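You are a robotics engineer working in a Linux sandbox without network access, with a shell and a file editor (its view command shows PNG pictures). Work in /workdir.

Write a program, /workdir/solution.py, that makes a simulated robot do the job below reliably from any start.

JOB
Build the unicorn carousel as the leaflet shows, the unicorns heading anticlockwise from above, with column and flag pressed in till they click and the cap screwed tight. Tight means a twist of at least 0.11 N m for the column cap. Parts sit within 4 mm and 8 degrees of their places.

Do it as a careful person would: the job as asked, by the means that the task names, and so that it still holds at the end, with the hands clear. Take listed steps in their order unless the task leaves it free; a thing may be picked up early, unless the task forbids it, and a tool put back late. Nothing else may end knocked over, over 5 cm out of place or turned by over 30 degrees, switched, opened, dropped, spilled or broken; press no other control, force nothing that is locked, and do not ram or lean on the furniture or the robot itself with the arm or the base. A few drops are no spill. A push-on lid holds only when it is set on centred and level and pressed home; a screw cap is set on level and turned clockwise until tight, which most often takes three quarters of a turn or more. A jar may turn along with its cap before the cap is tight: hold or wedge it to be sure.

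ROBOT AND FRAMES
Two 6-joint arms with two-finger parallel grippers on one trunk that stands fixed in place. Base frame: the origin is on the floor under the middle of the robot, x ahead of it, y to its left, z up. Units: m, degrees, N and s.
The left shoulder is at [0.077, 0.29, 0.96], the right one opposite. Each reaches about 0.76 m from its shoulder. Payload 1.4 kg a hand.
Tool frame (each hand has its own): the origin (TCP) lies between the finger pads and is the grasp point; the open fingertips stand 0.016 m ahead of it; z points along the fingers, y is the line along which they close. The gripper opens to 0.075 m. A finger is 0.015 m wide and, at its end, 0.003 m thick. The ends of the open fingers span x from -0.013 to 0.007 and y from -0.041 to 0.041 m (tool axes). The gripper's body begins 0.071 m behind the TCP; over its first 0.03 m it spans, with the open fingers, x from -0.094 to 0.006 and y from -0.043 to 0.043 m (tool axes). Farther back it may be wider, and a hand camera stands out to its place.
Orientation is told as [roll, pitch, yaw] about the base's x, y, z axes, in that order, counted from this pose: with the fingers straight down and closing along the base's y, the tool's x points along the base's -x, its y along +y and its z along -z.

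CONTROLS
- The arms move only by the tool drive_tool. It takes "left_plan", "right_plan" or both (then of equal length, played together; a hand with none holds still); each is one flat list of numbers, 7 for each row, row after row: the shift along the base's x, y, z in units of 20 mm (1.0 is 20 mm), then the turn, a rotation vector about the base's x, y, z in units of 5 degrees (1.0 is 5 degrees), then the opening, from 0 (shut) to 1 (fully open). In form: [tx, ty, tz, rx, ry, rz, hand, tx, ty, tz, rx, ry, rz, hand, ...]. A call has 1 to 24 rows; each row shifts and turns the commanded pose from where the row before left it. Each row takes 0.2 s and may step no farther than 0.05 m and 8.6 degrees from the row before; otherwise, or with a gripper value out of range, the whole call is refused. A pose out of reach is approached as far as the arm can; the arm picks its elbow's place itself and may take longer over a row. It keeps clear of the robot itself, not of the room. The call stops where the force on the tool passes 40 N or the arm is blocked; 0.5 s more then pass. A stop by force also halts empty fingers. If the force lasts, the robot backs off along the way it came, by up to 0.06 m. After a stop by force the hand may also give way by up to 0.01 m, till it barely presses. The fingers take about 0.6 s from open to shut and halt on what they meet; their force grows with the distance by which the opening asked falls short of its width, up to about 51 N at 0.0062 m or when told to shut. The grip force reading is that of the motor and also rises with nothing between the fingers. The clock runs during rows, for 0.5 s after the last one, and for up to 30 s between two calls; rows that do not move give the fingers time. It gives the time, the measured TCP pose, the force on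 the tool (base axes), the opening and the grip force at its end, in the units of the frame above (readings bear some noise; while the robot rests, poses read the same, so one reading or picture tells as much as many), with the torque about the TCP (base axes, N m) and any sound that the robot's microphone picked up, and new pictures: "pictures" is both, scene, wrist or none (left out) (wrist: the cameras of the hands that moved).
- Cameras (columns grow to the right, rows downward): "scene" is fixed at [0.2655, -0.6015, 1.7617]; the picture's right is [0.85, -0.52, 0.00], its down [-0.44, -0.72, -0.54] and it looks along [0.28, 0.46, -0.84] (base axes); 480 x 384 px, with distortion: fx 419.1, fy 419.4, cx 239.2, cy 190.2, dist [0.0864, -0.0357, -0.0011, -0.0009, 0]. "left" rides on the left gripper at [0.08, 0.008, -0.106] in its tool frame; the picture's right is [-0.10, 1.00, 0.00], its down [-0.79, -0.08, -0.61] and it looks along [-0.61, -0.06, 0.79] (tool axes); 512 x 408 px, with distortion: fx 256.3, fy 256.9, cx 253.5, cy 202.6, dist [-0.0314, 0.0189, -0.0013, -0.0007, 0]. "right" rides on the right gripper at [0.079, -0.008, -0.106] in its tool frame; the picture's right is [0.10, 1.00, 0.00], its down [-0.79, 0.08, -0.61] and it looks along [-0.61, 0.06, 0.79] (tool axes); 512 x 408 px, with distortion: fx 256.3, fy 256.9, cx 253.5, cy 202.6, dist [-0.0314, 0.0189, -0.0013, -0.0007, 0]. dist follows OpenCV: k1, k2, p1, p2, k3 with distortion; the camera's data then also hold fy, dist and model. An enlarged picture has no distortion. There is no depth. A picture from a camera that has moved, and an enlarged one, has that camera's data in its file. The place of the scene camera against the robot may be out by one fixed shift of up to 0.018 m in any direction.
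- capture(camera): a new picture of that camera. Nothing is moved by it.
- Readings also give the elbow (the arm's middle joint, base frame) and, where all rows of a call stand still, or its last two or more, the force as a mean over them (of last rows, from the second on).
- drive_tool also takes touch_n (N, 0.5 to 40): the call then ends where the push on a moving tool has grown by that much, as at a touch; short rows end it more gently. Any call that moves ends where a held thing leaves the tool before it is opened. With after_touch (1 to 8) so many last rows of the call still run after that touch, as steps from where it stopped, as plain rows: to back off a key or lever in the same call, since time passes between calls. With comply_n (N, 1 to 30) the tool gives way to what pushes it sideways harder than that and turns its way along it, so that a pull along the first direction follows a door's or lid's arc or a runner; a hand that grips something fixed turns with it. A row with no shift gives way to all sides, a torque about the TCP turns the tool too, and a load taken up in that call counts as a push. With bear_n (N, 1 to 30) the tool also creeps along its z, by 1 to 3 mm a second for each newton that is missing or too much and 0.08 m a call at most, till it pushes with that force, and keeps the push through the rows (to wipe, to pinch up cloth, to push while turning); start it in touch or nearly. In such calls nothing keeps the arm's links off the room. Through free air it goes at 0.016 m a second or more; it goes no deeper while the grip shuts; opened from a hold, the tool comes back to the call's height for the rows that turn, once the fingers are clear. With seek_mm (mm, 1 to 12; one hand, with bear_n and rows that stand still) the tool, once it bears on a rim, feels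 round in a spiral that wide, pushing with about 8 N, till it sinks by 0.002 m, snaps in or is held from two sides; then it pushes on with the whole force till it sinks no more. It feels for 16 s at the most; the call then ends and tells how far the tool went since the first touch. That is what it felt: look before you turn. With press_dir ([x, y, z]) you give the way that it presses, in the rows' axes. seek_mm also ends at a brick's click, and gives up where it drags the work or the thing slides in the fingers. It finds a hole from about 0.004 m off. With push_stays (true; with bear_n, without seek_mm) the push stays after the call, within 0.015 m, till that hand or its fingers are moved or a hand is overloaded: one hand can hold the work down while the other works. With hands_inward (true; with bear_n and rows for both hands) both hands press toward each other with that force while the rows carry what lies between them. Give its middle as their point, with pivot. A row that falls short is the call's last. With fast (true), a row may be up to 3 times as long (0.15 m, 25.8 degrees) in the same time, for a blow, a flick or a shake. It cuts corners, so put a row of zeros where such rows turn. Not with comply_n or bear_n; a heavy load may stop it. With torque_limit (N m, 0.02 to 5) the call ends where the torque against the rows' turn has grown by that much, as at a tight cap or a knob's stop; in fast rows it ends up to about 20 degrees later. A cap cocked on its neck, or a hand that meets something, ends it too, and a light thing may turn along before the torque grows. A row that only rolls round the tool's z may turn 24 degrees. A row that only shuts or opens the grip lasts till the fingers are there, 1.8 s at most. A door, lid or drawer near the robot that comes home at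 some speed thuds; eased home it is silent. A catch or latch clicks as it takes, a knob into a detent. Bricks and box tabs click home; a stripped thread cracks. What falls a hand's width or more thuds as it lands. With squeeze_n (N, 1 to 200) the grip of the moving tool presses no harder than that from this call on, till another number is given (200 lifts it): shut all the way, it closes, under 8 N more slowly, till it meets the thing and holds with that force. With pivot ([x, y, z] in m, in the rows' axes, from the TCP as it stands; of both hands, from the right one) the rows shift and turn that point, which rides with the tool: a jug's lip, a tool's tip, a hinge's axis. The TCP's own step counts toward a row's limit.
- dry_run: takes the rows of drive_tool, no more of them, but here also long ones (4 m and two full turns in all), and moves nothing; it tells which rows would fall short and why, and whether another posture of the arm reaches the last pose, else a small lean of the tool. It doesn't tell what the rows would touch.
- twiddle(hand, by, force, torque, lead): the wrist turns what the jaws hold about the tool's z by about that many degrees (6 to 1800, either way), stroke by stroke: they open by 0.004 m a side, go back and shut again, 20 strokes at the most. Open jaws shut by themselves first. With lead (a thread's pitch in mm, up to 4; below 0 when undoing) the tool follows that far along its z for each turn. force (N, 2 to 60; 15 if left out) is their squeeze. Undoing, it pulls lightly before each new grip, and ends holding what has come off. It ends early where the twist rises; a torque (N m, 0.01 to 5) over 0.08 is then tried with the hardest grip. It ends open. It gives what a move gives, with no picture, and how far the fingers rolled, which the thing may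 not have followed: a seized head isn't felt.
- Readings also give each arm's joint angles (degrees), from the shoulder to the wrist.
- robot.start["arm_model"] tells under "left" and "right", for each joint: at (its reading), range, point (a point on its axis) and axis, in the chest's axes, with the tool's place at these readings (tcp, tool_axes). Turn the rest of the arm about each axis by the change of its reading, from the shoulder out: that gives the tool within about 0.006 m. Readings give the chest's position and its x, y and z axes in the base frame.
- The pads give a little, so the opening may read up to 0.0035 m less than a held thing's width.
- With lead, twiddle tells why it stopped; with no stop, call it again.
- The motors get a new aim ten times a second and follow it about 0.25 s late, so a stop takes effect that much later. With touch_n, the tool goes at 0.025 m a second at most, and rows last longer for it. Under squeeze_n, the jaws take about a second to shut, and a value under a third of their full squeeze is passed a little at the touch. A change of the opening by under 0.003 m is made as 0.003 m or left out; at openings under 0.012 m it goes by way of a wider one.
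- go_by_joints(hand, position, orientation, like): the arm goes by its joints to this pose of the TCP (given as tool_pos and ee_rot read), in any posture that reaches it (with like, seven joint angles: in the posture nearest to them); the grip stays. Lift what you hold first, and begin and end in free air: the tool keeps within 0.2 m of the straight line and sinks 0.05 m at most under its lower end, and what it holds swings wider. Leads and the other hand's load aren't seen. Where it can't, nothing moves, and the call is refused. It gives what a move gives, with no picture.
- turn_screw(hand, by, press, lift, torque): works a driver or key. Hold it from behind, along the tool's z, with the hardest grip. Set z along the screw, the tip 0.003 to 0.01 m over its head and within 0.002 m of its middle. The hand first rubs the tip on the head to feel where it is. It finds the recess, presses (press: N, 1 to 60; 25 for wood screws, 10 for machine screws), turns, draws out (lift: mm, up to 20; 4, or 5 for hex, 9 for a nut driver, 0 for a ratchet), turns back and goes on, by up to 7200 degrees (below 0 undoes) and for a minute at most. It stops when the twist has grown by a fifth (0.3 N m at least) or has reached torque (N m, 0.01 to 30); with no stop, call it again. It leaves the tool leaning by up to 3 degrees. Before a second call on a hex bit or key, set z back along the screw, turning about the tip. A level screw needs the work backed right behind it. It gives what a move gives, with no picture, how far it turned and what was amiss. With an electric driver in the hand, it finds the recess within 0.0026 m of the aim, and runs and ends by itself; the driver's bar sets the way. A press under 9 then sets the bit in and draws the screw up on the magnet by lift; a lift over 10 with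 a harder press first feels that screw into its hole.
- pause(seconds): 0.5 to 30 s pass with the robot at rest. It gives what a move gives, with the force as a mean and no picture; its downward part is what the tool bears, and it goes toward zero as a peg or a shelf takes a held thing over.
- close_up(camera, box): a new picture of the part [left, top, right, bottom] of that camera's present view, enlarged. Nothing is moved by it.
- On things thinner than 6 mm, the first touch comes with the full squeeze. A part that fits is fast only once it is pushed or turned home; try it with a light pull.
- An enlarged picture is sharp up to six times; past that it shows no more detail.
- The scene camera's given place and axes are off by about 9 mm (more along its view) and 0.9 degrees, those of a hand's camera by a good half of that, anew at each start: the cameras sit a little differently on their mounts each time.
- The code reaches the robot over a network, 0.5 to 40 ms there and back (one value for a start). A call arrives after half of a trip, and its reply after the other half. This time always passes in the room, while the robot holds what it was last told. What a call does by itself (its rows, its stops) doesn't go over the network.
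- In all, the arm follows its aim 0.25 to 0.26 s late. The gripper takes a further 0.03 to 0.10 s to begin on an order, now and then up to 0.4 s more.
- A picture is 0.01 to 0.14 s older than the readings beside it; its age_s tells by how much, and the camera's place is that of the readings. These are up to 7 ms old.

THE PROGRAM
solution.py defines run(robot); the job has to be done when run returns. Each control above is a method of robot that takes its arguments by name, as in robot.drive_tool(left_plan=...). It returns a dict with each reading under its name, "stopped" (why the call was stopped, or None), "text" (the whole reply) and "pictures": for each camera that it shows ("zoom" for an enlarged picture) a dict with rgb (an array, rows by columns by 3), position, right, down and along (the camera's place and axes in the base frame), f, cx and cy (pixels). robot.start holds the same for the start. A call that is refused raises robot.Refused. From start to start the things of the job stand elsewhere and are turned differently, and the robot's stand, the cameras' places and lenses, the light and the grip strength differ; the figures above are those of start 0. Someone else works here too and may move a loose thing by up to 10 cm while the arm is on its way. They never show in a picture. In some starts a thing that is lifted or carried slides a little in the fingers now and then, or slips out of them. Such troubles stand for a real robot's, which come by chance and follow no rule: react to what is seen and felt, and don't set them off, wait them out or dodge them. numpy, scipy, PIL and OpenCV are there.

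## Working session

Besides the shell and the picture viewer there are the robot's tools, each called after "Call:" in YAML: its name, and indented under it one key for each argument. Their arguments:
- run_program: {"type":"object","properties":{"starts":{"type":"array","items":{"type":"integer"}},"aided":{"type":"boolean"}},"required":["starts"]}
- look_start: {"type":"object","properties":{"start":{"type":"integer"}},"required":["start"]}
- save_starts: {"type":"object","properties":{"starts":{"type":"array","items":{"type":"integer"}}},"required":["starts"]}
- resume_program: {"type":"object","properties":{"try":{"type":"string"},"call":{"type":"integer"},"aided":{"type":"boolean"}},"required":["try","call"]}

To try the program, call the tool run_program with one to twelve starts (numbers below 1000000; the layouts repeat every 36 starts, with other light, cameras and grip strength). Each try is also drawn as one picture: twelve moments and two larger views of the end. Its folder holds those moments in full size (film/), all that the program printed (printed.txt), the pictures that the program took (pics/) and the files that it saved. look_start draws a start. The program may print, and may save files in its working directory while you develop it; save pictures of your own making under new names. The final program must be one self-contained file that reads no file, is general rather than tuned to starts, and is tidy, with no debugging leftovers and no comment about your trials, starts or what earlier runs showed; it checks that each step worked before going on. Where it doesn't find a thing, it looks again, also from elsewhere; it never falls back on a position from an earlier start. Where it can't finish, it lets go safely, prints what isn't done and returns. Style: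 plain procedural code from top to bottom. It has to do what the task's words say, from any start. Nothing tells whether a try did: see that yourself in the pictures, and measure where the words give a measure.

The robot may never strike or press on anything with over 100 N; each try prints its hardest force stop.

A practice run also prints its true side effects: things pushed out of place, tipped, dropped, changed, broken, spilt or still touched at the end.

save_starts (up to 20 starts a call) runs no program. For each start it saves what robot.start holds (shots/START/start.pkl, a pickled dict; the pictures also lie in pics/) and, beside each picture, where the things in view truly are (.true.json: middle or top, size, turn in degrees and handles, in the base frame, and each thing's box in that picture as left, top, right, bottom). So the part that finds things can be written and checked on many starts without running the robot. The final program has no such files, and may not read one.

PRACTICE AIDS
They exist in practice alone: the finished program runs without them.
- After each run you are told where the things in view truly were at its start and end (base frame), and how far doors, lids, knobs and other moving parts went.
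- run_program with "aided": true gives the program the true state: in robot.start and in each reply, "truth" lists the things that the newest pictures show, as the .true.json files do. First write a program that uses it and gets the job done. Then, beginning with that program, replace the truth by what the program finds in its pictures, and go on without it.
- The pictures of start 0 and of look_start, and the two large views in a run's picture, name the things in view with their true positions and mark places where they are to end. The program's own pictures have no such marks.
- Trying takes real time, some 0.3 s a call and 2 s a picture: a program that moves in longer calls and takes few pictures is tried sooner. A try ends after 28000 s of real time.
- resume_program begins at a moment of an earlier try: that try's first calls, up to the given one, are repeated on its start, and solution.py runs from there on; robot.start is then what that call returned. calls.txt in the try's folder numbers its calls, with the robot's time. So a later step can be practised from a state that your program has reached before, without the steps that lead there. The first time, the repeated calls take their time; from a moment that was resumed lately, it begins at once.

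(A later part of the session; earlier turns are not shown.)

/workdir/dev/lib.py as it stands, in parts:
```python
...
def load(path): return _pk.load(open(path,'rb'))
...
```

```bash
cd /workdir && cat src/70_search.py src/75_plans.py
```

```text
# ------------------------------------------------------------------------------- finding things

# Ranges of hue and saturation and the least brightness, with the table's grey as 1.
COLOURS = {"purple": (250, 295, 0.33, 1, 0.45), "teal": (140, 185, 0.18, 1, 0.6),
           "blue": (200, 235, 0.4, 1, 0.4), "red": (345, 9, 0.35, 1, 0.5),
           "orange": (9, 29, 0.64, 1, 0.5), "gold": (30, 55, 0.64, 1, 0.4),
           "wood": (22, 50, 0.3, 0.68, 0.7), "pink": (310, 350, 0.25, 0.8, 0.6),
           "white": (0, 359.99, 0, 0.27, 1.25)}


def coloured(picture, colour):
    if "hsv" not in picture:
        picture["hsv"] = cv2.split(cv2.cvtColor(picture["smooth"] / picture["arm"]["grey"],
                                                cv2.COLOR_RGB2HSV))
    hue, saturation, value = picture["hsv"]
    first, last, dull, vivid, dark = COLOURS[colour]
    return (((hue - first) % 360 <= (last - first) % 360) & (saturation >= dull)
            & (saturation <= vivid) & (value > dark))


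def uncovered(picture, things, boards):
    """A mask of the picture that is 0 where the hands or these things are."""
    mask = np.ones(picture["rgb"].shape[:2], np.uint8)
    hands = moved_balls(inv(picture["pose"]), picture["hands"])
    for (x, y, z, radius) in hands[hands[:, 2] > 0.02]:
        spot = np.array([x, y]) / z * picture["f"] + picture["centre"]
        cv2.circle(mask, np.int32(spot).tolist(), int(1.1 * radius / z * picture["f"]), 0, -1)
    for thing in things:
        for solid in thing["shape"]["solids"][thing["kind"].endswith("board") and not boards:]:
            points = carry(thing["pose"], corners_of(solid))
            if carry(inv(picture["pose"]), points)[:, 2].max() > 0.02:
                hull = cv2.convexHull(np.int32(pixels(picture, points).clip(-9000, 9000)))
                cv2.fillConvexPoly(mask, hull, 0)
    return cv2.erode(mask, np.ones((5, 5)))


def evidence(pictures, thing, decoys=()):
    """For each picture and colour of the thing: 1 where it shows, -1 where not, 0 if in doubt."""
    known = [one for one in all_but(thing) if one["sure"]] + list(decoys)
    maps = []
    for picture in pictures:
        free = uncovered(picture, known, thing["kind"] == "board")
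        blur = max(1, MM * picture["scale"])
        maps.append([])
        for colour, _ in thing["shape"]["paint"]:
            value = np.maximum(2.0 * coloured(picture, colour), coloured(picture, "white")) - 1
            value = cv2.dilate(np.float32(value), np.ones((2 * round(blur) + 1,) * 2)) * free
            maps[-1].append(np.pad(cv2.GaussianBlur(value, (0, 0), 1.3 * blur), 1))
    return maps


def support(pictures, maps, shape, poses):
    """For each pose and picture, how well the colours agree, from -1 to 1."""
    def values(picture, image, points):
        return sample(image, pixels(picture, carry(poses, points)) + 1)

    scores = []
    for picture, images in zip(pictures, maps):
        means = [values(picture, image, points).mean(1)
                 for image, (_, points) in zip(images, shape["paint"])]
        scores.append(0.5 * means[0] + 0.5 * np.mean(means, axis=0))
        if "surround" in shape:
            scores[-1] -= values(picture, images[0], shape["surround"] * MM).clip(0).mean(1)
    return np.array(scores).T


def resting(shape, rest, rows):
    """Poses on the table. Rows are x, y, lift, yaw and two tilts."""
    x, y, lift, yaw, roll, pitch = rows.T
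    poses = (shift(x, y) @ turn(X, roll) @ turn(Y, pitch) @ turn(Z, yaw) @ turn(X, rest * DEG)
             @ shift(*-shape["paint"][0][1].mean(0)))
    poses[:, 2, 3] += TABLE + abs(lift) - carry(poses, shape["corners"])[..., 2].min(1)
    return poses


def search(thing, pictures, maps):
    """The poses, one for each way of lying, that fit the colours best; the best comes first."""
    shape, found = thing["shape"], []
    height = TABLE + min(shape["middle"][2], 0.02)
    seeds = np.vstack([on_level(picture, np.argwhere(images[0] > 0.2)[:, ::-1] - 1, height)
                       for picture, images in zip(pictures, maps)])
    seeds = seeds[(abs(seeds[:, :2] - [0.55, 0]) < [0.42, 0.7]).all(1)]
    if not len(seeds):
        return []
    _, first = np.unique(np.round(seeds / (shape["radius"] / 8)), axis=0, return_index=True)
    free = np.array([1, 1, 0, 1, 0, 0] if shape.get("level") else [1] * 6)
    spread = np.r_[[0.3 * shape["radius"]] * 2, 4 * MM, 0.7, [min(0.12, 0.004 / shape["radius"])] * 2]
    for rest in shape["rests"]:
        rows = RANDOM.normal(0, spread * [1, 1, 1, 10, 0.5, 0.5], (3000, 6)) * free
        rows[:, :2] += seeds[RANDOM.choice(first, 3000), :2]
        for step in 0.72 ** np.arange(9):
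            poses = resting(shape, rest, rows)
            scores = support(pictures, maps, shape, poses).clip(-0.4).sum(1)
            scores -= 0.05 * norm(rows[:, [2, 4, 5]] / [0.01, 0.2, 0.2], axis=1) ** 2
            best = np.argsort(-scores)[:int(60 * step) + 5]
            steps = RANDOM.normal(0, step * spread, (400, 6)) * RANDOM.integers(0, 2, (400, 6))
            rows = np.r_[rows[best], rows[RANDOM.choice(best, 400)] + steps * free]
        found.append((scores[best[0]], poses[best[0]]))
    thing["scores"] = sorted([score for score, _ in found])[::-1]  #D
    return [pose for _, pose in sorted(found, key=lambda pair: -pair[0])]


def variants(thing, pose):
    """The pose turned in the ways that the thing's colours cannot tell apart."""
    centre = shift(*carry(pose, thing["shape"]["paint"][0][1].mean(0)))
    return [centre @ turn(Z, yaw * DEG) @ inv(centre) @ pose
            for yaw in thing["shape"].get("yaws", [0])]


def refine(thing, pictures, guesses, doubt=4 * MM, spread=(15, 10)):
    """Fit the outline from each guess and keep the best; gives the share of it that fits."""
    if thing["shape"].get("level"):
        spread = (20, 20, 1), (0.3, 0.3, 10)
    cameras, best = [picture["pose"] for picture in pictures], (-1, thing["pose"])
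    for guess in guesses:
        thing["pose"] = guess
        fit(pictures, [(thing, doubt)],
            [near(thing, *spread)] + [near(picture, 0.8, 0.15) for picture in pictures])
        share = thing["match"] @ thing["points"] / (thing["points"].sum() + 10)
        best = max(best, (share, thing["pose"]), key=lambda pair: pair[0])
        for picture, camera in zip(pictures, cameras):
            picture["pose"] = camera
    thing["pose"] = best[1]
    return best[0]


def ground_under(points):
    """The height of the table or the board below each point."""
    on_board = [(abs(carry(inv(board["pose"]), points)[..., :2]) < [0.139, 0.134]).all(-1)
                for board in things_of("pole board", "unicorn board")]
    return TABLE + BOARD * MM * np.any(on_board, axis=0)


def lay_down(thing, pictures):
    """Move a loose thing along the line of sight till it rests on the table or on a board."""
    corners = carry(thing["pose"], thing["shape"]["corners"])
    gap = (corners[:, 2] - ground_under(corners)).min()
    flat = abs(wrapped(lean(thing["pose"]), 90 * DEG)) < 3 * DEG or thing["kind"] == "flag"
    if -5 * MM < gap < (4 * MM if flat else 0):
        sight = sum(unit(picture["pose"][:3, 3] - middle_of(thing)) for picture in pictures)
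        step = sight / max(sight[2], 0.5 * norm(sight))
        thing["pose"] = shift(-gap * step[0], -gap * step[1], -gap) @ thing["pose"]
    say("gap", mm(gap))  #D


def recognise(thing, pictures):
    """Find a thing's exact pose in close pictures; tells whether it is there."""
    maps, before = evidence(pictures, thing), thing["pose"]
    share = refine(thing, pictures, [before]) if thing["sure"] else 0
    for _ in range(2):
        if share < 0.72:
            guesses = [variant for pose in search(thing, pictures, maps)
                       for variant in variants(thing, pose)]
            share = refine(thing, pictures, guesses + [thing["pose"]])
    colours = support(pictures, maps, thing["shape"], thing["pose"][None]).mean()
    say("recognise", thing["kind"], f"share {share:.2f} colours {colours:.2f}", mm(middle_of(thing)), f"lean {lean(thing['pose']) / DEG:.1f} moved {norm(difference(thing['pose'], before)[:3]) / MM:.1f}")  #D
    thing["sure"] = share > 0.5 and colours > 0.1
    if thing["sure"]:
        lay_down(thing, pictures)
    else:
        thing["pose"] = before
    return thing["sure"]


def nearer_arm(point):
    return min(WORLD["arms"], key=lambda arm: norm(arm["stand"][:3, 3] - point))


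def inspect(thing, arm=None, margin=0.015):
    """Look at a thing from two sides; tells whether it is there."""
    centre, radius = middle_of(thing), thing["shape"]["radius"]
    arm = arm or nearer_arm(centre)
    park(other(arm))
    _DBG["tag"] = (thing["kind"], _DBG["calls"], thing["pose"].copy())  #D
    corners = thing["shape"]["corners"]
    points = centre + 0.8 * (carry(thing["pose"], RANDOM.choice(corners, 24)) - centre)
    postures = viewpoints(arm, centre, radius + margin, (0.17 + radius, 0.36 + radius), (25, 85))
    pictures = [snap(arm, centre, radius + margin)
                for _ in tour(arm, postures, points, all_but(thing), 2, 0.3 + radius)]
    return recognise(thing, pictures)


def survey(arms, xs, ys, count):
    """Pictures of a part of the table; each arm takes those of its own side."""
    pictures = []
    _DBG["tag"] = None  #D
    for arm in arms:
        park(other(arm))
        points = lattice(xs, ys, [TABLE + 0.01])
        points = points[(points[:, 1] * arm["sign"] > -0.1) | (len(arms) == 1)]
        postures = viewpoints(arm, points, 0.1, (0.3, 0.5), (35, 90))
        pictures += [snap(arm) for _ in tour(arm, postures, points, WORLD["things"], count, 0.42)]
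    return pictures


def survey_table():
    return survey(WORLD["arms"], np.arange(0.2, 0.86, 0.06), np.arange(-0.66, 0.67, 0.06), 7)


def spot(thing, pictures):
    """Look closely at the likeliest places of a thing in these pictures, till it is found."""
    decoys = []
    for _ in range(3):
        for pose in search(thing, pictures, evidence(pictures, thing, decoys))[:1]:
            thing.update(pose=pose, sure=False)
            if inspect(thing):
                return True
            decoys.append(dict(thing))
    return False


def locate(thing, arm=None):
    """Make sure of where a loose thing is: where it was, else near by, else anywhere."""
    if inspect(thing, arm):
        return
    centre, offsets = middle_of(thing), np.arange(-0.15, 0.16, 0.05)
    if not (spot(thing, survey([nearer_arm(centre)], centre[0] + offsets, centre[1] + offsets, 3))
            or spot(thing, survey_table())):
        raise Trouble(f"the {thing['kind']} is not to be found")


def best_pictures(pictures, thing, count=5):
    return sorted(pictures, key=lambda picture: -len(drawn(picture, thing)[0]))[:count]


def find_large(kind, pictures):
    """Something large enough to be fitted in the survey's own pictures."""
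    thing = new_thing(kind, np.eye(4))
    maps = evidence(pictures, thing)
    for needed in (0.7, 0.65, 0.6, 0.55, 0.5):
        for pose in search(thing, pictures, maps):
            thing["pose"] = pose
            share = refine(thing, best_pictures(pictures, thing), variants(thing, pose), 0.012)
            say(kind, f"{share:.2f}", mm(middle_of(thing)))  #D
            if share > needed:
                thing["sure"] = True
                return
    raise Trouble(f"the {kind} is not to be found")


def find_small(kind, pictures):
    thing = new_thing(kind, np.eye(4))
    for _ in range(2):
        if spot(thing, pictures):
            return
        pictures += survey_table()
    raise Trouble(f"the {kind} is not to be found")


def stock_boards(pictures):
    """Tell the two boards apart and put in the poles and unicorns that stand on them."""
    shape = SHAPES["unicorn board"]
    maps = evidence(pictures, {"kind": "unicorn board", "shape": shape})
    stable = max(things_of("board"), key=lambda board: support(
        pictures, maps, shape, board["pose"] @ turn(Z, np.arange(4) * 90 * DEG)).sum(1).max())
    for board in things_of("board"):
        board["kind"] = "unicorn board" if board is stable else "pole board"
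        board["shape"] = SHAPES[board["kind"]]
        options = board["pose"] @ turn(Z, np.arange(4) * 90 * DEG)
        if board is stable:
            options = [options[support(pictures, maps, shape, options).sum(1).argmax()]]
        share = refine(board, best_pictures(pictures, board), options, 0.006)
        say(board["kind"], f"{share:.2f}", dg(bearing(board["pose"][:3, 0])))  #D
    rack, stable = things_of("pole board")[0]["pose"], things_of("unicorn board")[0]["pose"]
    poses = np.array([stable @ shift(x * MM, y * MM, BOARD * MM) @ turn(Z, np.pi)
                      for x, y in UNICORN_PEGS])
    probe = {"kind": "purple unicorn", "shape": SHAPES["purple unicorn"]}
    purple = support(pictures, evidence(pictures, probe), probe["shape"], poses).sum(1)
    say("purple", purple)  #D
    for pose, score in zip(poses, purple):
        kind = "purple unicorn" if score > np.median(purple) else "white unicorn"
        new_thing(kind, pose)["sure"] = True
    for x, y in RACK_HOLES:
        new_thing("pole", rack @ shift(x * MM, y * MM, BOARD * MM))["sure"] = True


def find_base():
    """Find the base by its colour and calibrate the arms on it."""
    for arm in WORLD["arms"]:
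        park(arm)
    base = new_thing("base", np.eye(4))
    points = lattice(np.arange(0.3, 0.7, 0.06), np.arange(-0.18, 0.2, 0.06), [TABLE])
    for arm in WORLD["arms"] * 2:
        park(other(arm))
        postures = viewpoints(arm, points.mean(0), 0.13, (0.36, 0.5), (50, 90))
        pictures = [snap(arm) for _ in tour(arm, postures, points, WORLD["things"], 2, 0.42)]
        for pose in search(base, pictures, evidence(pictures, base)):
            base["pose"] = pose
            things_of("walls")[0]["pose"] = shift(*pose[:2, 3], TABLE)
            if calibrate(base):
                base["sure"] = True
                return
    raise Trouble("the base is not to be found")


def take_stock():
    """Find everything on the table, keeping high above it until it is known."""
    new_thing("stand", np.eye(4))
    new_thing("walls", shift(0.45, 0.1, TABLE))
    unknown = new_thing("unknown", np.eye(4))
    find_base()
    pictures = survey_table()
    WORLD["tiles"] = pictures  #D
    find_large("leaflet", pictures)
    for kind in ("deck", "canopy", "column"):
        find_small(kind, pictures)
    find_large("board", pictures)
    find_large("board", pictures)
    stock_boards(pictures)
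    for kind in ["disc", "cap", "crown", "flag"] + ["long straw", "short straw"] * 2:
        find_small(kind, pictures)
    WORLD["things"] = all_but(unknown)
# ------------------------------------------------------------------------------ planning grasps

LIFT = 0.045


def grasps(kind, count):
    """Random poses of the hand in a part's frame, and a cost for how little of it the pads hold."""
    _, low, high, _, *sides = HOLDS[kind]
    around = RANDOM.choice(sides[0], count) if sides else RANDOM.uniform(0, 360, count)
    poses = (shift(z=RANDOM.uniform(low, high, count) * MM)
             @ hand_pose(around * DEG, RANDOM.uniform(-180, 180, count) * DEG)
             @ shift(RANDOM.uniform(-3, 8, count) * MM, 0, RANDOM.triangular(-13, -13, 6, count) * MM))
    axis = lattice([0], [0], np.linspace(low, high, 25)) * MM
    x, _, z = np.moveaxis(carry(inv(poses), axis) / MM, -1, 0)
    held = ((x < 6) & (z < 15) & (z > -12) & (x > z - 19) & (x > -16)).mean(1) * (high - low)
    return poses, 3 * np.maximum(1 - held / min(high - low, 16), 0) ** 2 + 9 * (held < 4)


def upward(arm, tools, heights):
    """The postures for each tool pose, raised by each of the heights."""
    return solve_joints(arm["root"], shift(z=np.asarray(heights)) @ tools[:, None])


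def strain(arm, tools, rise, low=0.0):
    """A quick cost for tool poses that are reached from above: joint ranges, slope and table."""
    corners = [(7, 0, 16), (-4, 0, 16), (-92, 0, -60), (-44, 0, -190), (87, 0, -115)]
    heights = carry(tools, np.array(corners) * MM)[..., 2] + low - TABLE
    good = (heights > np.array([0, 0, 15, 35, 28]) * MM).all(1) & (abs(tools[:, 2, 1]) < 0.45)
    spare = np.full(len(tools), -1.0)
    spare[good] = leeway(upward(arm, tools[good], (0, rise))).min(1)
    return np.where(spare > 0, np.exp(-spare / (6 * DEG)) + 4 * tools[:, 2, 1] ** 2, np.inf)


def crowding(arm, joints, opening, obstacles):
    """A cost for coming near things; the fingertips may come very near to what things lie on."""
    spheres = arm_balls(arm, joints, opening)
    spheres[..., 2 * len(FINGER):, 3] += 3 * MM
    flat = [thing for thing in obstacles if thing["kind"].endswith("board")]
    others = [thing for thing in obstacles if not thing["kind"].endswith("board")]
    below, beside = gaps(spheres, flat), gaps(spheres, others, 0)
    cost = np.exp(-abs(below) / MM) + 2 * np.exp(-abs(beside) / (2.5 * MM))
    return np.where((below > 0) & (beside > 0) & (own_gap(arm, joints) > 0.01), cost, np.inf)


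def cheapest(costs, count):
    order = np.argsort(costs)[:count]
    return order[np.isfinite(costs[order])]


def way_out(arm, tool, opening, obstacles):
    """The tool pose to which the open hand best draws back from a grasp, or None."""
    share = np.array([0, 0.35, 0.65, 1])[:, None]
    steps = unit(share * UP - (1 - share) * tool[:3, 2])[:, None] * np.arange(10)[:, None] * 0.008
    poses = shift(*np.moveaxis(steps, -1, 0)) @ tool
    joints = solve_joints(arm["root"], poses)
    free = gaps(arm_balls(arm, np.nan_to_num(joints), opening), obstacles)
    good = np.cumprod((leeway(joints) > -2 * DEG) & (free > np.minimum(free[:, :1], 2 * MM) - MM), 1)
    scores = np.where(good, np.minimum(free, 0.016) - 0.0002 * abs(np.arange(10) - 5), -1)
    scores += 0.5 * np.minimum(free[:, 1:4], 6 * MM).mean(1, keepdims=True)
    best = np.unravel_index(scores.argmax(), scores.shape)
    return poses[best] if good[best] and free[best] > 6 * MM else None


def fitting_grasps(kind, count=3000):
    """Grasps in which the hand meets the part only with its pads."""
    if "grasps" not in SHAPES[kind]:
        poses, costs = grasps(kind, 4 * count)
        keep = cheapest(costs + RANDOM.uniform(0, 1.5, len(costs)), 2 * count)
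        free = gaps(moved_balls(poses[keep], hand_balls((HOLDS[kind][0] + 8) * MM)),
                    [{"shape": SHAPES[kind], "pose": np.eye(4)}], -1)
        good = free > 0.5 * MM
        SHAPES[kind]["grasps"] = poses[keep[good]], costs[keep[good]] + np.exp(-free[good] / MM)
    poses, costs = SHAPES[kind]["grasps"]
    if kind == "flag" or "unicorn" in kind:
        return poses, costs
    chosen = RANDOM.integers(0, len(poses), 8 * count)
    return turn(Z, RANDOM.uniform(0, 360, len(chosen)) * DEG) @ poses[chosen], costs[chosen]


def ways_to_take(arm, thing):
    """Grasps by which this arm can lift a part: poses in its frame, openings and costs."""
    holds, costs = fitting_grasps(thing["kind"], 12000 if thing["kind"] == "flag" else 3000)
    tools = thing["pose"] @ holds
    costs = costs + strain(arm, tools, LIFT)
    keep = cheapest(costs + RANDOM.uniform(0, 2, len(costs)), 900)
    spare = RANDOM.choice([3 * MM, 5 * MM, 8 * MM, 8 * MM], len(keep))
    openings = np.minimum(HOLDS[thing["kind"]][0] * MM + 2 * spare, JAW)
    costs = costs[keep] + 1.5 * np.exp(-spare / (3 * MM))
    joints = upward(arm, tools[keep], (0, 0.02, LIFT))
    for level in range(3):
        good = np.isfinite(costs)
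        costs[good] += crowding(arm, joints[good, level], openings[good], all_but(thing)) / (1 + level)
    best = cheapest(costs, 500)
    return holds[keep[best]], openings[best], costs[best]


def ways_to_put(arm, kind, holds, costs, goal, obstacles, count=20):
    """Of these grasps and the goal's poses, the pairs that let a part be set down from above.

    Gives the grasp's and the pose's number, the height of letting go and the cost; best first.
    """
    pairs = np.unique(RANDOM.integers(0, [len(holds), len(goal["poses"])], (20000, 2)), axis=0)
    tools = goal["poses"][pairs[:, 1]] @ holds[pairs[:, 0]]
    costs = (costs[pairs[:, 0]] + goal["costs"][pairs[:, 1]]
             + 2 * strain(arm, tools, goal["rise"], goal["drop"]))
    keep = cheapest(costs + RANDOM.uniform(0, 1, len(costs)), 600)
    heights = np.linspace(0, goal["rise"], int(goal["rise"] / 0.015) + 2)
    joints, costs = upward(arm, tools[keep], heights), costs[keep]
    crowds = np.full(joints.shape[:2], np.inf)
    last = np.searchsorted(heights, goal["drop"], "right") - 1
    crowds[:, last] = crowding(arm, joints[:, last], (HOLDS[kind][0] + 6) * MM, obstacles)
    good = cheapest(costs + crowds[:, last], 120)
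    for level in set(range(len(heights))) - {last}:
        crowds[good, level] = crowding(arm, joints[good, level], (HOLDS[kind][0] + 6) * MM, obstacles)
    totals = (np.maximum.accumulate(crowds[:, ::-1], axis=1)[:, ::-1] + heights / 0.025)[:, :last + 1]
    costs = costs + totals.min(1)
    return [(*pairs[keep[i]], heights[totals[i].argmin()], costs[i]) for i in cheapest(costs, count)]


def goal_for(job):
    """The poses in which a part may end up, and from how high it comes and may be let go."""
    seated, _, clear, _, _ = FITS[job["kind"]]
    yaws = np.zeros(1) if "unicorn" in job["kind"] else np.arange(0, 360, 3.0)
    return {"poses": job["carrier"]["pose"] @ job["seat"] @ turn(Z, yaws * DEG), "costs": 0 * yaws,
            "rise": (clear - seated + 14) * MM, "drop": 0.05 * (job["carrier"]["kind"] == "pole")}


def plan_transfer(thing, goal):
    """The best way to take a part and to set it down at the goal, or None."""
    plans = []
    for arm in WORLD["arms"]:
        holds, openings, costs = ways_to_take(arm, thing)
        if not len(holds):
            continue
        for i, j, _, cost in ways_to_put(arm, thing["kind"], holds, costs, goal, all_but(thing)):
            if way_out(arm, thing["pose"] @ holds[i], openings[i], WORLD["things"]) is not None:
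                plans.append({"arm": arm, "thing": thing, "hold": holds[i], "opening": openings[i],
                              "target": goal["poses"][j], "cost": cost})
                break
    return min(plans, key=lambda plan: plan["cost"], default=None)


def free_places(thing, count=1500):
    """Random poses in which a part would rest between or on the boards, clear of everything."""
    shape = thing["shape"]
    boards = np.array([board["pose"][:2, 3] for board in things_of("pole board", "unicorn board")])
    low, high = np.array([boards[:, 0].mean() - 0.14, boards[:, 1].min() - 0.1]), boards.max(0) + 0.1
    spin = RANDOM.uniform(0, 360, count) * (thing["kind"] != "flag" and "unicorn" not in thing["kind"])
    poses = (shift(*RANDOM.uniform(low, high, (count, 2)).T) @ turn(Z, RANDOM.uniform(0, 7, count))
             @ turn(X, RANDOM.choice(shape["rests"][:2], count) * DEG) @ turn(Z, spin * DEG)
             @ shift(*-shape["middle"]))
    corners = carry(poses, shape["corners"])
    ground = ground_under(corners + 0.012 * unit(corners - corners.mean(1, keepdims=True)))
    poses[:, 2, 3] += ground.max(1) - corners[..., 2].min(1) + MM
    good = (np.ptp(ground, axis=1) == 0) & (corners[..., 0].min(1) > low[0] - 0.02)
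    raised = moved_balls(shift(z=0.012) @ poses, shape["balls"])
    flat = [one for one in all_but(thing) if one["kind"].endswith("board")]
    good &= gaps(raised, flat) > 0.008
    return poses[good & (gaps(raised, all_but(thing, *flat), 0) > 0.025)]


def stopover(thing, goal):
    """As a goal, the places on the table from which a part could best be taken to its goal."""
    places = free_places(thing)
    totals = np.full(len(places), 6.0)
    holds, costs = fitting_grasps(thing["kind"])
    for arm in WORLD["arms"]:
        for i, _, _, cost in ways_to_put(arm, thing["kind"], holds, costs, goal, all_but(thing), 120):
            totals = np.minimum(totals, cost + strain(arm, places @ holds[i], LIFT))
    return {"poses": places, "costs": totals, "rise": LIFT, "drop": 0}
```

```bash
cd /workdir && cat src/80_handling.py dev/debug.py dev/t_x.py dev/o2.py build.py lg py
```

```text
# ------------------------------------------------------------------------------- handling parts

ROUGH = np.r_[[1.2 * MM] * 3, [2 * DEG] * 3]


def take(plan):
    """Go to a part, check in a picture that it is still there, grip it and lift it."""
    arm, thing = plan["arm"], plan["thing"]
    width, _, _, squeeze, *_ = HOLDS[thing["kind"]]
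    park(other(arm))
    set_jaws(arm, plan["opening"], squeeze_n=squeeze)
    before = thing["pose"]
    ready = way_out(arm, before @ plan["hold"], plan["opening"], WORLD["things"])
    travel(arm, solve_joints(arm["root"], ready))
    picture = snap(arm, middle_of(thing), thing["shape"]["radius"] + 0.02)
    share = refine(thing, [picture], [before], 5 * MM, (2.5, 3))
    lay_down(thing, [picture])
    say("take", thing["kind"], arm["side"], f"share {share:.2f}", md(difference(thing["pose"], before)))  #D
    if share < 0.45:
        thing.update(pose=before, sure=False)
        raise Trouble(f"the {thing['kind']} is not where it was")
    tool = thing["pose"] @ plan["hold"]
    ready = shift(*(tool - before @ plan["hold"])[:3, 3]) @ ready
    if abs(carry(inv(ready), tool_now(arm)[:3, 3])[1]) > 1.5 * MM:
        glide(arm, ready)
    glide(arm, tool)
    say("  at", md(difference(tool_now(arm), tool)))  #D
    settle(arm, tool, np.zeros(3), ROUGH, 2)
    say("  settled", md(difference(tool_now(arm), tool)))  #D
    set_jaws(arm, 0)
    say("  width", mm(arm["width"]), WORLD["reply"][arm["side"] + "_gripper_force"], md(difference(tool_now(arm), tool)))  #D
    arm.update(held=thing, grip=inv(plan["hold"]))
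    check_grip(arm)
    glide(arm, shift(z=LIFT) @ tool)
    say("  lifted", md(difference(tool_now(arm), shift(z=LIFT) @ tool)), dg(arm["command"] - arm["read"]), arm["wrench"])  #D
    check_grip(arm)


def check_grip(arm):
    kind = arm["held"]["kind"]
    if not 0.8 * HOLDS[kind][0] - 2.5 < arm["width"] / MM < HOLDS[kind][0] + 2:
        raise Trouble(f"the hand is not holding the {kind} properly")


def let_go(arm, thing):
    """Open the hand and draw it back from a thing."""
    width = HOLDS[thing["kind"]][0] * MM
    arm["held"] = None
    tool = tool_now(arm)
    openings = np.minimum(width + np.array([14, 10, 6]) * MM, JAW)
    free = gaps(moved_balls(tool, hand_balls(openings)), all_but(thing))
    set_jaws(arm, openings[np.argmax(np.minimum(free, 2.5 * MM))])
    away = way_out(arm, tool, arm["opening"], WORLD["things"])
    glide(arm, shift(z=0.03) @ tool if away is None else away)


def set_down(arm, target):
    """Lay the held part on the table."""
    thing, tool = arm["held"], target @ inv(arm["grip"])
    travel(arm, solve_joints(arm["root"], shift(z=LIFT) @ tool))
    check_grip(arm)
    glide(arm, shift(z=-2 * MM) @ tool, learn=False)
    thing["pose"] = target
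    let_go(arm, thing)


def fetch(thing, goal):
    """Take a part so that it can go to its goal; if need be, lay it down better first."""
    for _ in range(4):
        plan = plan_transfer(thing, goal)
        if plan:
            take(plan)
            return plan["arm"]
        plan = plan_transfer(thing, stopover(thing, goal))
        if plan is None:
            break
        take(plan)
        set_down(plan["arm"], plan["target"])
        locate(thing)
    raise Trouble(f"the {thing['kind']} cannot be taken")


def carousel():
    """The base and all that has been put on it, each after its carrier."""
    return things_of("base") + WORLD.setdefault("built", [])


def attach(thing, job):
    yaw = bearing((inv(job["carrier"]["pose"] @ job["seat"]) @ thing["pose"])[:3, 0])
    thing.update(carrier=job["carrier"], seat=job["seat"] @ turn(Z, yaw), placed=True, sure=True)
    WORLD["built"].append(thing)


def ride(fitted=()):
    """Let the parts on the carousel follow their carriers."""
    for thing in carousel()[1:]:
        nominal = thing["carrier"]["pose"] @ thing["seat"]
        if not any(thing is one for one in fitted):
            thing["pose"] = nominal
        elif thing["kind"] == "deck" or "unicorn" in thing["kind"]:
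            thing["seat"] = thing["seat"] @ turn(Z, bearing((inv(nominal) @ thing["pose"])[:3, 0]))


def find_holes(deck, pictures):
    """Turn the deck's model by up to 45 degrees, so that its holes lie where the pictures show them."""
    dark = np.zeros(360)
    for picture in pictures:
        points, eye = carry(deck["pose"], circle(56, 15, 360) * MM), picture["pose"][:3, 3]
        spots = pixels(picture, points)
        teal = sample(np.float32(coloured(picture, "teal")), spots[None])[0]
        sides = np.minimum(np.roll(teal, 8), np.roll(teal, -8))
        dark += (1 - teal) * sides * (spots > 0).all(1) * (spots < picture["arm"]["size"]).all(1)
    folded = sum(np.roll(dark.reshape(4, 90).sum(0), k) * (4 - abs(k)) for k in range(-3, 4))
    say("holes", wrapped(folded.argmax(), 90), folded.max().round(), np.sort(folded)[-12].round())  #D
    deck["seat"] = deck["seat"] @ turn(Z, wrapped(folded.argmax(), 90) * DEG)
    ride()


def watch(arm, point, sweep):
    """Bring the other hand's camera to where it sees a point from another side than this one's."""
    watcher = other(arm)
    busy = [one for joints in sweep for one in arm_things(arm, joints)]
    obstacles = WORLD["things"] + busy + arm_things(arm)
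    postures = np.vstack([viewpoints(watcher, point, 0.04, (0.16, 0.36), (10, 65), obstacles)
                          for _ in range(2)])
    ring = circle(1, 0, 8)
    points = np.r_[point + 0.012 * ring, point + 0.03 * ring - 0.02 * UP, point + 0.06 * ring - 0.03 * UP]
    seen, _ = sightlines(watcher, postures, points, all_but(arm["held"]))
    ways = carry(tool_pose(watcher["root"], postures), watcher["mount"][:3, 3]) - point
    own = unit(carry(tool_now(arm), arm["mount"][:3, 3]) - point)
    across = norm(np.cross(unit(ways), own), axis=1)
    costs = (-3 * seen[:, :8].mean(1) - seen[:, 8:].mean(1) - 2.5 * across + 2 * norm(ways, axis=1)
             + abs(unit(ways)[:, 2] - 0.5) + 0.1 * effort(watcher, postures))
    i = go_to_one(watcher, postures, costs)
    say("watch", f"seen {seen[i, :8].mean():.2f} {seen[i, 8:].mean():.2f} across {across[i]:.2f}", mm(ways[i]))  #D


def look(arm, point, anchors, thing=None, spread=(1, 1), holes=False):
    """Fit the carousel, and a thing that may be off by spread, in both hands' pictures.

    This arm's camera is taken to be right, so that all comes out in this arm's own frame.
    """
    pictures = [snap(one, point, 0.095) for one in (arm, other(arm))]
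    base = carousel()[0]
    anchors = [one for one in carousel() if one["kind"] in ("base", "deck", "column")
               or any(one is wanted for wanted in anchors)]
    beliefs = [near(pictures[1], 2.5, 0.4), near(base, (5, 5, 2), (0.4, 0.4, 0.1),
                                                 shift(*base["pose"][:2, 3], TABLE))]
    beliefs += [near(one, 0.25, (0.6, 0.6, 3 if one["kind"] == "deck" else 0.1), one["seat"],
                     one["carrier"]) for one in anchors[1:]]
    before, camera = base["pose"], pictures[1]["pose"]  #D
    if holes:
        find_holes(things_of("deck")[0], pictures)
    fit(pictures, [(one, 5 * MM) for one in anchors], beliefs)
    if thing:
        was = thing["pose"]  #D
        fit(pictures, [(one, 0) for one in anchors] + [(thing, 2.5 * spread[0] * MM)],
            beliefs + [near(thing, *spread)])
        if thing is arm["held"]:
            arm["grip"] = inv(tool_now(arm)) @ thing["pose"]
        say("look", thing["kind"], thing["match"], thing["points"], md(difference(thing["pose"], was)))  #D
    ride(anchors)
    say("  anchors", " ".join(f"{one['kind']}{one['match']}" for one in anchors), "base", md(difference(base["pose"], before)), "cam", md(difference(pictures[1]["pose"], camera)))  #D
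    return pictures


def target_for(job, thing, height):
    """Where a held part has to be at this height in its carrier's frame; round ones keep their yaw."""
    pose = job["carrier"]["pose"] @ job["seat"] @ shift(z=height * MM - job["seat"][2, 3])
    if "unicorn" in job["kind"]:
        return pose
    return pose @ turn(Z, bearing((inv(pose) @ thing["pose"])[:3, 0]))


def bring(arm, job):
    """Carry the held part to above its place; gives the height at which it is to be let go."""
    thing, goal = arm["held"], goal_for(job)
    park(other(arm))
    options = ways_to_put(arm, job["kind"], inv(arm["grip"])[None], np.zeros(1), goal, all_but(thing))
    if not options:
        raise Trouble(f"the {job['kind']} cannot be put on with this grip")
    _, j, drop, _ = options[0]
    sweep = upward(arm, (goal["poses"][j] @ inv(arm["grip"]))[None], np.linspace(goal["rise"], drop, 3))[0]
    travel(arm, sweep[0])
    check_grip(arm)
    _, meets, _, mouth, _ = FITS[job["kind"]]
    watch(arm, carry(target_for(job, thing, meets), mouth * MM * UP), sweep)
    return drop


def aim(arm, job, gap):
    """Bring the held part's mouth to just above its carrier's, checked in pictures.

    Its last way down is to be made by the shoulder alone, whose arc is allowed for.
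    """
    thing = arm["held"]
    _, meets, _, mouth, slack = FITS[job["kind"]]
    mouth = mouth * MM * UP
    tolerance = np.r_[slack * MM, slack * MM, 1.2 * MM, DEG, DEG, (3 if "unicorn" in job["kind"] else 20) * DEG]
    for attempt in range(5):
        target = target_for(job, thing, meets)
        joints = solve_joints(arm["root"], target @ inv(arm["grip"]))
        joints[1] -= gap / norm((target[:3, 3] - arm["root"][:3, 3])[:2])
        goal, point = tool_pose(arm["root"], joints), carry(arm["grip"], mouth)
        error = difference(goal @ shift(*point), tool_now(arm) @ shift(*point))
        say("aim", attempt, md(error))  #D
        if attempt and abs(error / tolerance).max() < 1.25:
            return
        if norm(error[:3]) > 6 * MM:
            glide(arm, shift(z=2 * MM) @ goal)
        settle(arm, goal, point, tolerance)
        say("  settled", md(difference(goal @ shift(*point), tool_now(arm) @ shift(*point))))  #D
        look(arm, carry(target, mouth), [job["carrier"]], thing)
    raise Trouble(f"the {job['kind']} could not be aimed")


def height_of(job, thing):
    """How high a part is in its carrier's frame, in mm."""
    return carry(inv(job["carrier"]["pose"]), thing["pose"][:3, 3])[2] / MM


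def plunge(arm, job, depth):
    """Lower the held part into its carrier's mouth with the shoulder alone."""
    way = np.array([0, 1, 0, 0, 0, 0])
    drop = (height_of(job, arm["held"]) - FITS[job["kind"]][1] + depth) * MM
    joints = posture(arm)
    angle = drop / norm((arm["held"]["pose"][:3, 3] - arm["root"][:3, 3])[:2])
    rows = [np.where(way, command_for(arm, joints + way * angle * part, way), arm["command"])
            for part in (0, 0.3, 0.55, 0.8, 1)]
    drive(arm, rows)
    say("plunge", f"{height_of(job, arm['held']) - FITS[job['kind']][1]:.1f}", dg(posture(arm) - joints), arm["wrench"])  #D


def lower(arm, job, height, force=0.0):
    """Slide the held part down to a height on its carrier, leaning on it with a force."""
    thing = arm["held"]
    target = target_for(job, thing, height)
    start, end = tool_now(arm), target @ inv(arm["grip"])
    step = difference(end, start)
    count = int(norm(step[:3]) / (5 * MM)) + 3
    path = solve_joints(arm["root"], np.array([nudged(start, step * part)
                                               for part in np.linspace(0, 1, count + 1)]))
    if leeway(path).min() < -3.5 * DEG:
        raise Trouble("the way down is out of reach")
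    rows, way, anchor = [], np.zeros(6), path[0]
    for k, joints in enumerate(path[1:]):
        moving = abs(joints - anchor) > 0.15 * DEG
        way, anchor = np.where(moving, np.sign(joints - anchor), way), np.where(moving, joints, anchor)
        rows.append(command_for(arm, joints, way))
    if force:
        give = give_for(arm, path[-1], arm["grip"][:3, 3], -force * target[:3, 2])
        rows += [rows[-1] + give * part for part in np.linspace(0, 1, int(force / 4) + 3)[1:]]
    drive(arm, rows)
    say("lower", force, f"{height_of(job, thing) - height:.1f}", md(difference(thing["pose"], target)), arm["wrench"])  #D
import pickle as _pk, time as _tm, os as _os
np.set_printoptions(precision=2,suppress=True,linewidth=170)
_DBG={'calls':0,'pics':[],'t0':_tm.time()}
def say(*a):
    with open('log.txt','a') as f: print(f"[{_DBG['calls']}|{WORLD.get('reply',{}).get('clock',0):.0f}]",*a,file=f)
def trace(arm,plan,reply):
    _DBG['calls']+=1
    if [l for l in reply['text'].splitlines() if not l.startswith(('left_','right_','chest','clock','stops so')) and 'allow a turn' not in l]: say('EVENT',arm['side'],[l for l in reply['text'].splitlines() if not l.startswith(('left_','right_','chest','clock','stops so')) and 'allow a turn' not in l])
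def mm(v): return np.round(np.asarray(v)*1e3,1)
def dg(v): return np.round(np.asarray(v)/DEG,2)
def md(v): return f'{mm(v[:3])}{dg(v[3:])}'
def keep(name,obj): _pk.dump(obj,open(name+'.pkl','wb'))
def load(path): return _pk.load(open(path,'rb'))
def slim(p): return {**{k:p[k] for k in ('rgb','f','centre','hands')},'pose':p['pose'].copy(),'side':p['arm']['side'] if 'arm' in p else p['side'],'n':p.get('n',-1),'scale':p.get('scale',p['f']/.4)}
def fat(p):
    p=dict(p);p['smooth']=cv2.GaussianBlur(p['rgb'].astype(np.float32),(0,0),.8);p['pose']=p['pose'].copy();p.setdefault('scale',p['f']/.4)
    for a in WORLD['arms']:
        if a['side']==p['side']: p['arm']=a
    return p
def snapped(p,told):
    _DBG['calls']+=1;p['n']=_DBG['calls'];a=p['arm']
    p['drift']=difference(standing(told['position'],told['along'],told['right']),tool_pose(a['stand'],a['read'])@a['given mount'])
    if _DBG.get('keep'): _DBG['pics'].append(dict(slim(p),tag=_DBG.get('tag')))
def overlay(p,things,z=1.5,text=''):
    im=cv2.resize(p['rgb'],None,fx=z,fy=z,interpolation=cv2.INTER_CUBIC)
    for k,t in enumerate(things):
        for x in drawn(p,t)[1]: cv2.circle(im,tuple(np.round(((x+.5)*z-.5)*16).astype(int).tolist()),13,[(255,255,0),(0,255,0),(0,255,255),(255,0,0)][k%4],-1,cv2.LINE_AA,4)
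    im=np.ascontiguousarray(im[::-1,::-1]);cv2.putText(im,text,(4,16),0,.5,(255,255,0),1,cv2.LINE_AA)
    return im
def fitted(pictures,searches,cues):
    _DBG['cues']=cues
    if _DBG.get('draw'):
        _os.makedirs('fit',exist_ok=True)
        for i,p in enumerate(pictures):
            ts=[t for t,_ in searches]
            cv2.imwrite(f"fit/{p.get('n',0):04d}.jpg",overlay(p,ts,1,f"{p.get('n')} "+' '.join(f"{t['kind']}:{t['match'][i]:.2f}" for t in ts))[:,:,::-1])
def grid(ims,cols=3,scale=1,out='/tmp/a.png'):
    ims=[cv2.resize(np.ascontiguousarray(i),None,fx=scale,fy=scale,interpolation=cv2.INTER_CUBIC if scale>1 else cv2.INTER_AREA) for i in ims]
    h=max(i.shape[0] for i in ims);w=max(i.shape[1] for i in ims);M=np.zeros(((len(ims)+cols-1)//cols*h,cols*w,3),np.uint8)
    for k,i in enumerate(ims): M[k//cols*h:k//cols*h+i.shape[0],k%cols*w:k%cols*w+i.shape[1]]=i
    cv2.imwrite(out,M[:,:,::-1])
def begin(robot):
    WORLD['robot']=robot;WORLD['arms']=[new_arm('left',1,robot.start),new_arm('right',-1,robot.start)];take_readings(robot.start)
def save_world(name):
    keep(name,dict(arms=WORLD['arms'],things=WORLD['things'],extra={k:v for k,v in WORLD.items() if k not in ('robot','arms','things','reply','tiles','calibration')}));say('saved',name)
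def load_world(path,robot=None):
    D=load(path);WORLD.update(D['extra']);WORLD['arms']=D['arms'];WORLD['things']=D['things']
    if things_of('room'):
        things_of('room')[0]['kind']='stand';new_thing('walls',shift(*things_of('base')[0]['pose'][:2,3],TABLE))
    for t in D['things']: t['shape']=SHAPES[t['kind']]
    if robot: WORLD['robot']=robot;take_readings(robot.start)
def run(robot):
    load_world('/workdir/runs/021_start5/w_deck.pkl',robot);_DBG['draw']=1
    base=things_of('base')[0];deck=things_of('deck')[0];deck['seat'][2,3]=.0311
    try:
        kind='column'
        job=dict(kind=kind,carrier=deck,seat=shift(z=FITS[kind][0]*MM));th=things_of(kind)[0]
        arm=fetch(th,goal_for(job));drop=bring(arm,job);say(arm['side'],dg(posture(arm)))
        P=lambda:carry(deck['pose'],.05*UP)
        look(arm,P(),[],th,(3,3),True)
        aim(arm,job,3*MM);plunge(arm,job,3);lower(arm,job,FITS[kind][0],2);save_world('w_col0')
        look(arm,P(),[],th,(2,2));say('height',height_of(job,th))
        for f in (6,10,14,18,22,26,30):
            lower(arm,job,FITS[kind][0],f);say(WORLD['reply']['text'][-200:] if 'click' in WORLD['reply']['text'] else '')
            look(arm,P(),[],th,(2,2));say('height',height_of(job,th))
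            if height_of(job,th)<15.5: break
        lower(arm,job,FITS[kind][0],0)
        let_go(arm,th)
        look(arm,P(),[],th,(2,2));say('height',height_of(job,th))
        attach(th,job);save_world('w_'+kind)
    except Trouble as e: print('TROUBLE',e)
from lib import *
import time,sys,lib
lib.say=lambda *a:None
def desc(pl):
    if pl is None: return None
    a=pl['arm'];h=pl['hold'];z=h[:3,2];x=h[:3,0]
    al=np.arctan2(-x[2],-z[2])/DEG
    return f"{a['side'][0]} c{pl['cost']:.2f} al {al:.0f} z {h[2,3]/MM:.0f} op {pl['opening']/MM:.0f}"+(f" pick {dg(solve_joints(a['root'],pl['thing']['pose']@h)).round()} put {dg(solve_joints(a['root'],pl['target']@h)).round()}" if V else '')
V=0
def sim(r,yaw=0):
    load_world(f'../runs/{r}/world.pkl');base=things_of('base')[0];print(r,mm(base['pose'][:3,3]))
    for t in WORLD['things']:
        if t['kind'] in HOLDS and t['kind']!='pole' and 'unicorn' not in t['kind']: lay_down(t,[dict(pose=shift(z=1)@t['pose'])])
    def go(kind,carrier,xy=(0,0),yaw=0):
        job=dict(kind=kind,carrier=carrier,seat=shift(xy[0]*MM,xy[1]*MM,FITS[kind][0]*MM)@turn(Z,yaw));t=time.time()
        th=[x for x in things_of(kind) if not x['placed']][0];s=''
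        for k in range(4):
            pl=plan_transfer(th,goal_for(job));s+=f' lean {lean(th["pose"])/DEG:.0f} {desc(pl)}'
            if pl or 'unicorn' in kind: break
            pl=plan_transfer(th,stopover(th,goal_for(job)));s+=f' | via {desc(pl)}'
            if not pl: break
            th['pose']=pl['target'];s+=f' at {mm(middle_of(th))} |'
        print(' ',kind,f'{time.time()-t:.1f}s',s)
        th.update(pose=carrier['pose']@job['seat'],placed=True);return th
    go('disc',base);deck=go('deck',base,yaw=yaw);col=go('column',deck)
    P=[go('pole',deck,h,np.pi/2*(k+1)) for k,h in enumerate(HOLES)]
    for k,p in enumerate(P): go(['short straw','long straw'][k%2],p)
    for k,p in enumerate(P): go(['purple unicorn','white unicorn'][k%2],p)
    go('canopy',col);cap=go('cap',col);go('crown',col);go('flag',cap)
if __name__=='__main__':
    for r in sys.argv[1:]: sim(r)
#!/usr/bin/env python3
import sys,glob,re
arg=sys.argv[1] if len(sys.argv)>1 else ''
parts=[open(f).read().rstrip('\n') for f in sorted(glob.glob('/workdir/src/[0-9]*.py'))]
text='\n\n\n'.join(parts)+'\n'
if arg=='final':
    text=''.join(l for l in text.splitlines(True) if not l.rstrip().endswith('#D'))
else:
    text+='\n'+open('/workdir/dev/debug.py').read()
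    open('/workdir/dev/lib.py','w').write(text)
    if arg=='lib': sys.exit()
    if arg: text+='\n'+open(arg).read()
compile(text,'solution.py','exec')
open('/workdir/solution.py','w').write(text)
#!/bin/bash
# print the log of the last run (or of runs matching $1), optionally filtered by grep -v $2
cd /workdir; d=$(ls -d runs/${1}* | tail -1); grep -v "${2:-^$}" $d/log.txt | cut -c1-${3:-200}
#!/bin/bash
rm -f /tmp/a.png; cd /workdir/dev; PYTHONPATH=/workdir/dev:$PYTHONPATH exec python3 "$@"
```

View /workdir/start0/pics/000_scene.png

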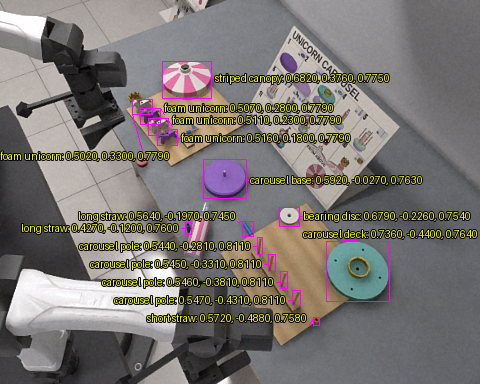

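```bash
cd /workdir && ls; ls runs; ls shots/5 shots/5/pics; cat shots/5/pics/*scene*.true.json | python3 -c "
import json,sys
d=json.load(sys.stdin)
for t in (d if isinstance(d,list) else d.get('things',d)):
    print(t)
" | cut -c1-260; ls *.png /tmp/*.png 2>/dev/null
```

```text
build.py
dev
lg
mont.py
pics
py
runs
shots
solution.py
src
start0
002_start0
003_start0
004_start0
005_start3
005_start4
006_start4
007_start3
007_start4
008_start0
009_start1
010_start0
011_start0
012_start0
013_start3
014_start0
014_start3
015_start0
015_start3
016_start0
016_start3
017_start1
017_start2
018_start0
018_start3
019_start0
019_start3
019_start4
019_start5
020_start4
021_start5
022_start5
023_start5
shots/5:
pics
start.pkl

shots/5/pics:
000_left.json
000_left.png
000_left.true.json
000_right.json
000_right.png
000_right.true.json
000_scene.json
000_scene.png
000_scene.true.json
{'name': 'carousel base', 'centre': [0.47, -0.022, 0.763], 'size': [0.124, 0.124, 0.046], 'yaw': -72.0, 'tilt': 0, 'foot_top_z': [0.74, 0.786], 'box': [221, 173, 280, 219]}
{'name': 'bearing disc', 'centre': [0.449, -0.552, 0.745], 'size': [0.05, 0.05, 0.01], 'yaw': 178.0, 'tilt': 0, 'foot_top_z': [0.74, 0.75], 'box': [337, 82, 355, 95]}
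{'name': 'carousel deck', 'centre': [0.598, -0.414, 0.764], 'size': [0.15, 0.15, 0.031], 'yaw': 131.0, 'tilt': 0, 'foot_top_z': [0.749, 0.78], 'box': [247, 79, 304, 101]}
{'name': 'carousel pole', 'centre': [0.427, -0.277, 0.811], 'size': [0.006, 0.006, 0.124], 'yaw': -90.0, 'tilt': 2, 'foot_top_z': [0.749, 0.873], 'box': [316, 93, 324, 123]}
{'name': 'long straw', 'centre': [0.625, -0.027, 0.76], 'size': [0.012, 0.012, 0.04], 'yaw': -78.0, 'tilt': 0, 'foot_top_z': [0.74, 0.78], 'box': [185, 159, 192, 177]}
{'name': 'foam unicorn', 'centre': [0.382, 0.332, 0.779], 'size': [0.064, 0.012, 0.061], 'yaw': 175.0, 'tilt': 0, 'foot_top_z': [0.749, 0.81], 'box': [178, 324, 213, 356]}
{'name': 'carousel pole', 'centre': [0.427, -0.327, 0.811], 'size': [0.006, 0.006, 0.124], 'yaw': -90.0, 'tilt': 2, 'foot_top_z': [0.749, 0.873], 'box': [322, 84, 332, 124]}
{'name': 'short straw', 'centre': [0.625, -0.132, 0.749], 'size': [0.012, 0.012, 0.019], 'yaw': 160.0, 'tilt': 0, 'foot_top_z': [0.74, 0.759], 'box': [210, 142, 216, 152]}
{'name': 'foam unicorn', 'centre': [0.377, 0.282, 0.779], 'size': [0.064, 0.012, 0.061], 'yaw': 175.0, 'tilt': 0, 'foot_top_z': [0.749, 0.81], 'box': [197, 302, 232, 332]}
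{'name': 'carousel pole', 'centre': [0.427, -0.377, 0.811], 'size': [0.006, 0.006, 0.124], 'yaw': -90.0, 'tilt': 2, 'foot_top_z': [0.749, 0.873], 'box': [330, 75, 339, 111]}
{'name': 'long straw', 'centre': [0.437, -0.454, 0.769], 'size': [0.012, 0.012, 0.04], 'yaw': 39.0, 'tilt': 0, 'foot_top_z': [0.749, 0.789], 'box': [335, 90, 341, 102]}
{'name': 'foam unicorn', 'centre': [0.372, 0.232, 0.779], 'size': [0.064, 0.012, 0.061], 'yaw': 175.0, 'tilt': 0, 'foot_top_z': [0.749, 0.81], 'box': [216, 282, 250, 310]}
{'name': 'carousel pole', 'centre': [0.427, -0.427, 0.811], 'size': [0.006, 0.006, 0.124], 'yaw': -90.0, 'tilt': 2, 'foot_top_z': [0.749, 0.873], 'box': [337, 66, 347, 106]}
{'name': 'short straw', 'centre': [0.401, -0.173, 0.749], 'size': [0.012, 0.012, 0.019], 'yaw': -17.0, 'tilt': 0, 'foot_top_z': [0.74, 0.759]}
{'name': 'foam unicorn', 'centre': [0.367, 0.182, 0.779], 'size': [0.064, 0.012, 0.061], 'yaw': 175.0, 'tilt': 0, 'foot_top_z': [0.749, 0.81], 'box': [232, 262, 266, 291]}
{'name': 'striped canopy', 'centre': [0.582, 0.334, 0.774], 'size': [0.16, 0.16, 0.056], 'yaw': -23.0, 'tilt': 5, 'foot_top_z': [0.738, 0.81], 'box': [42, 253, 143, 340]}
/tmp/a.png
/tmp/b-5.png
/tmp/b.png
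/tmp/b0.png
/tmp/b5.png
```

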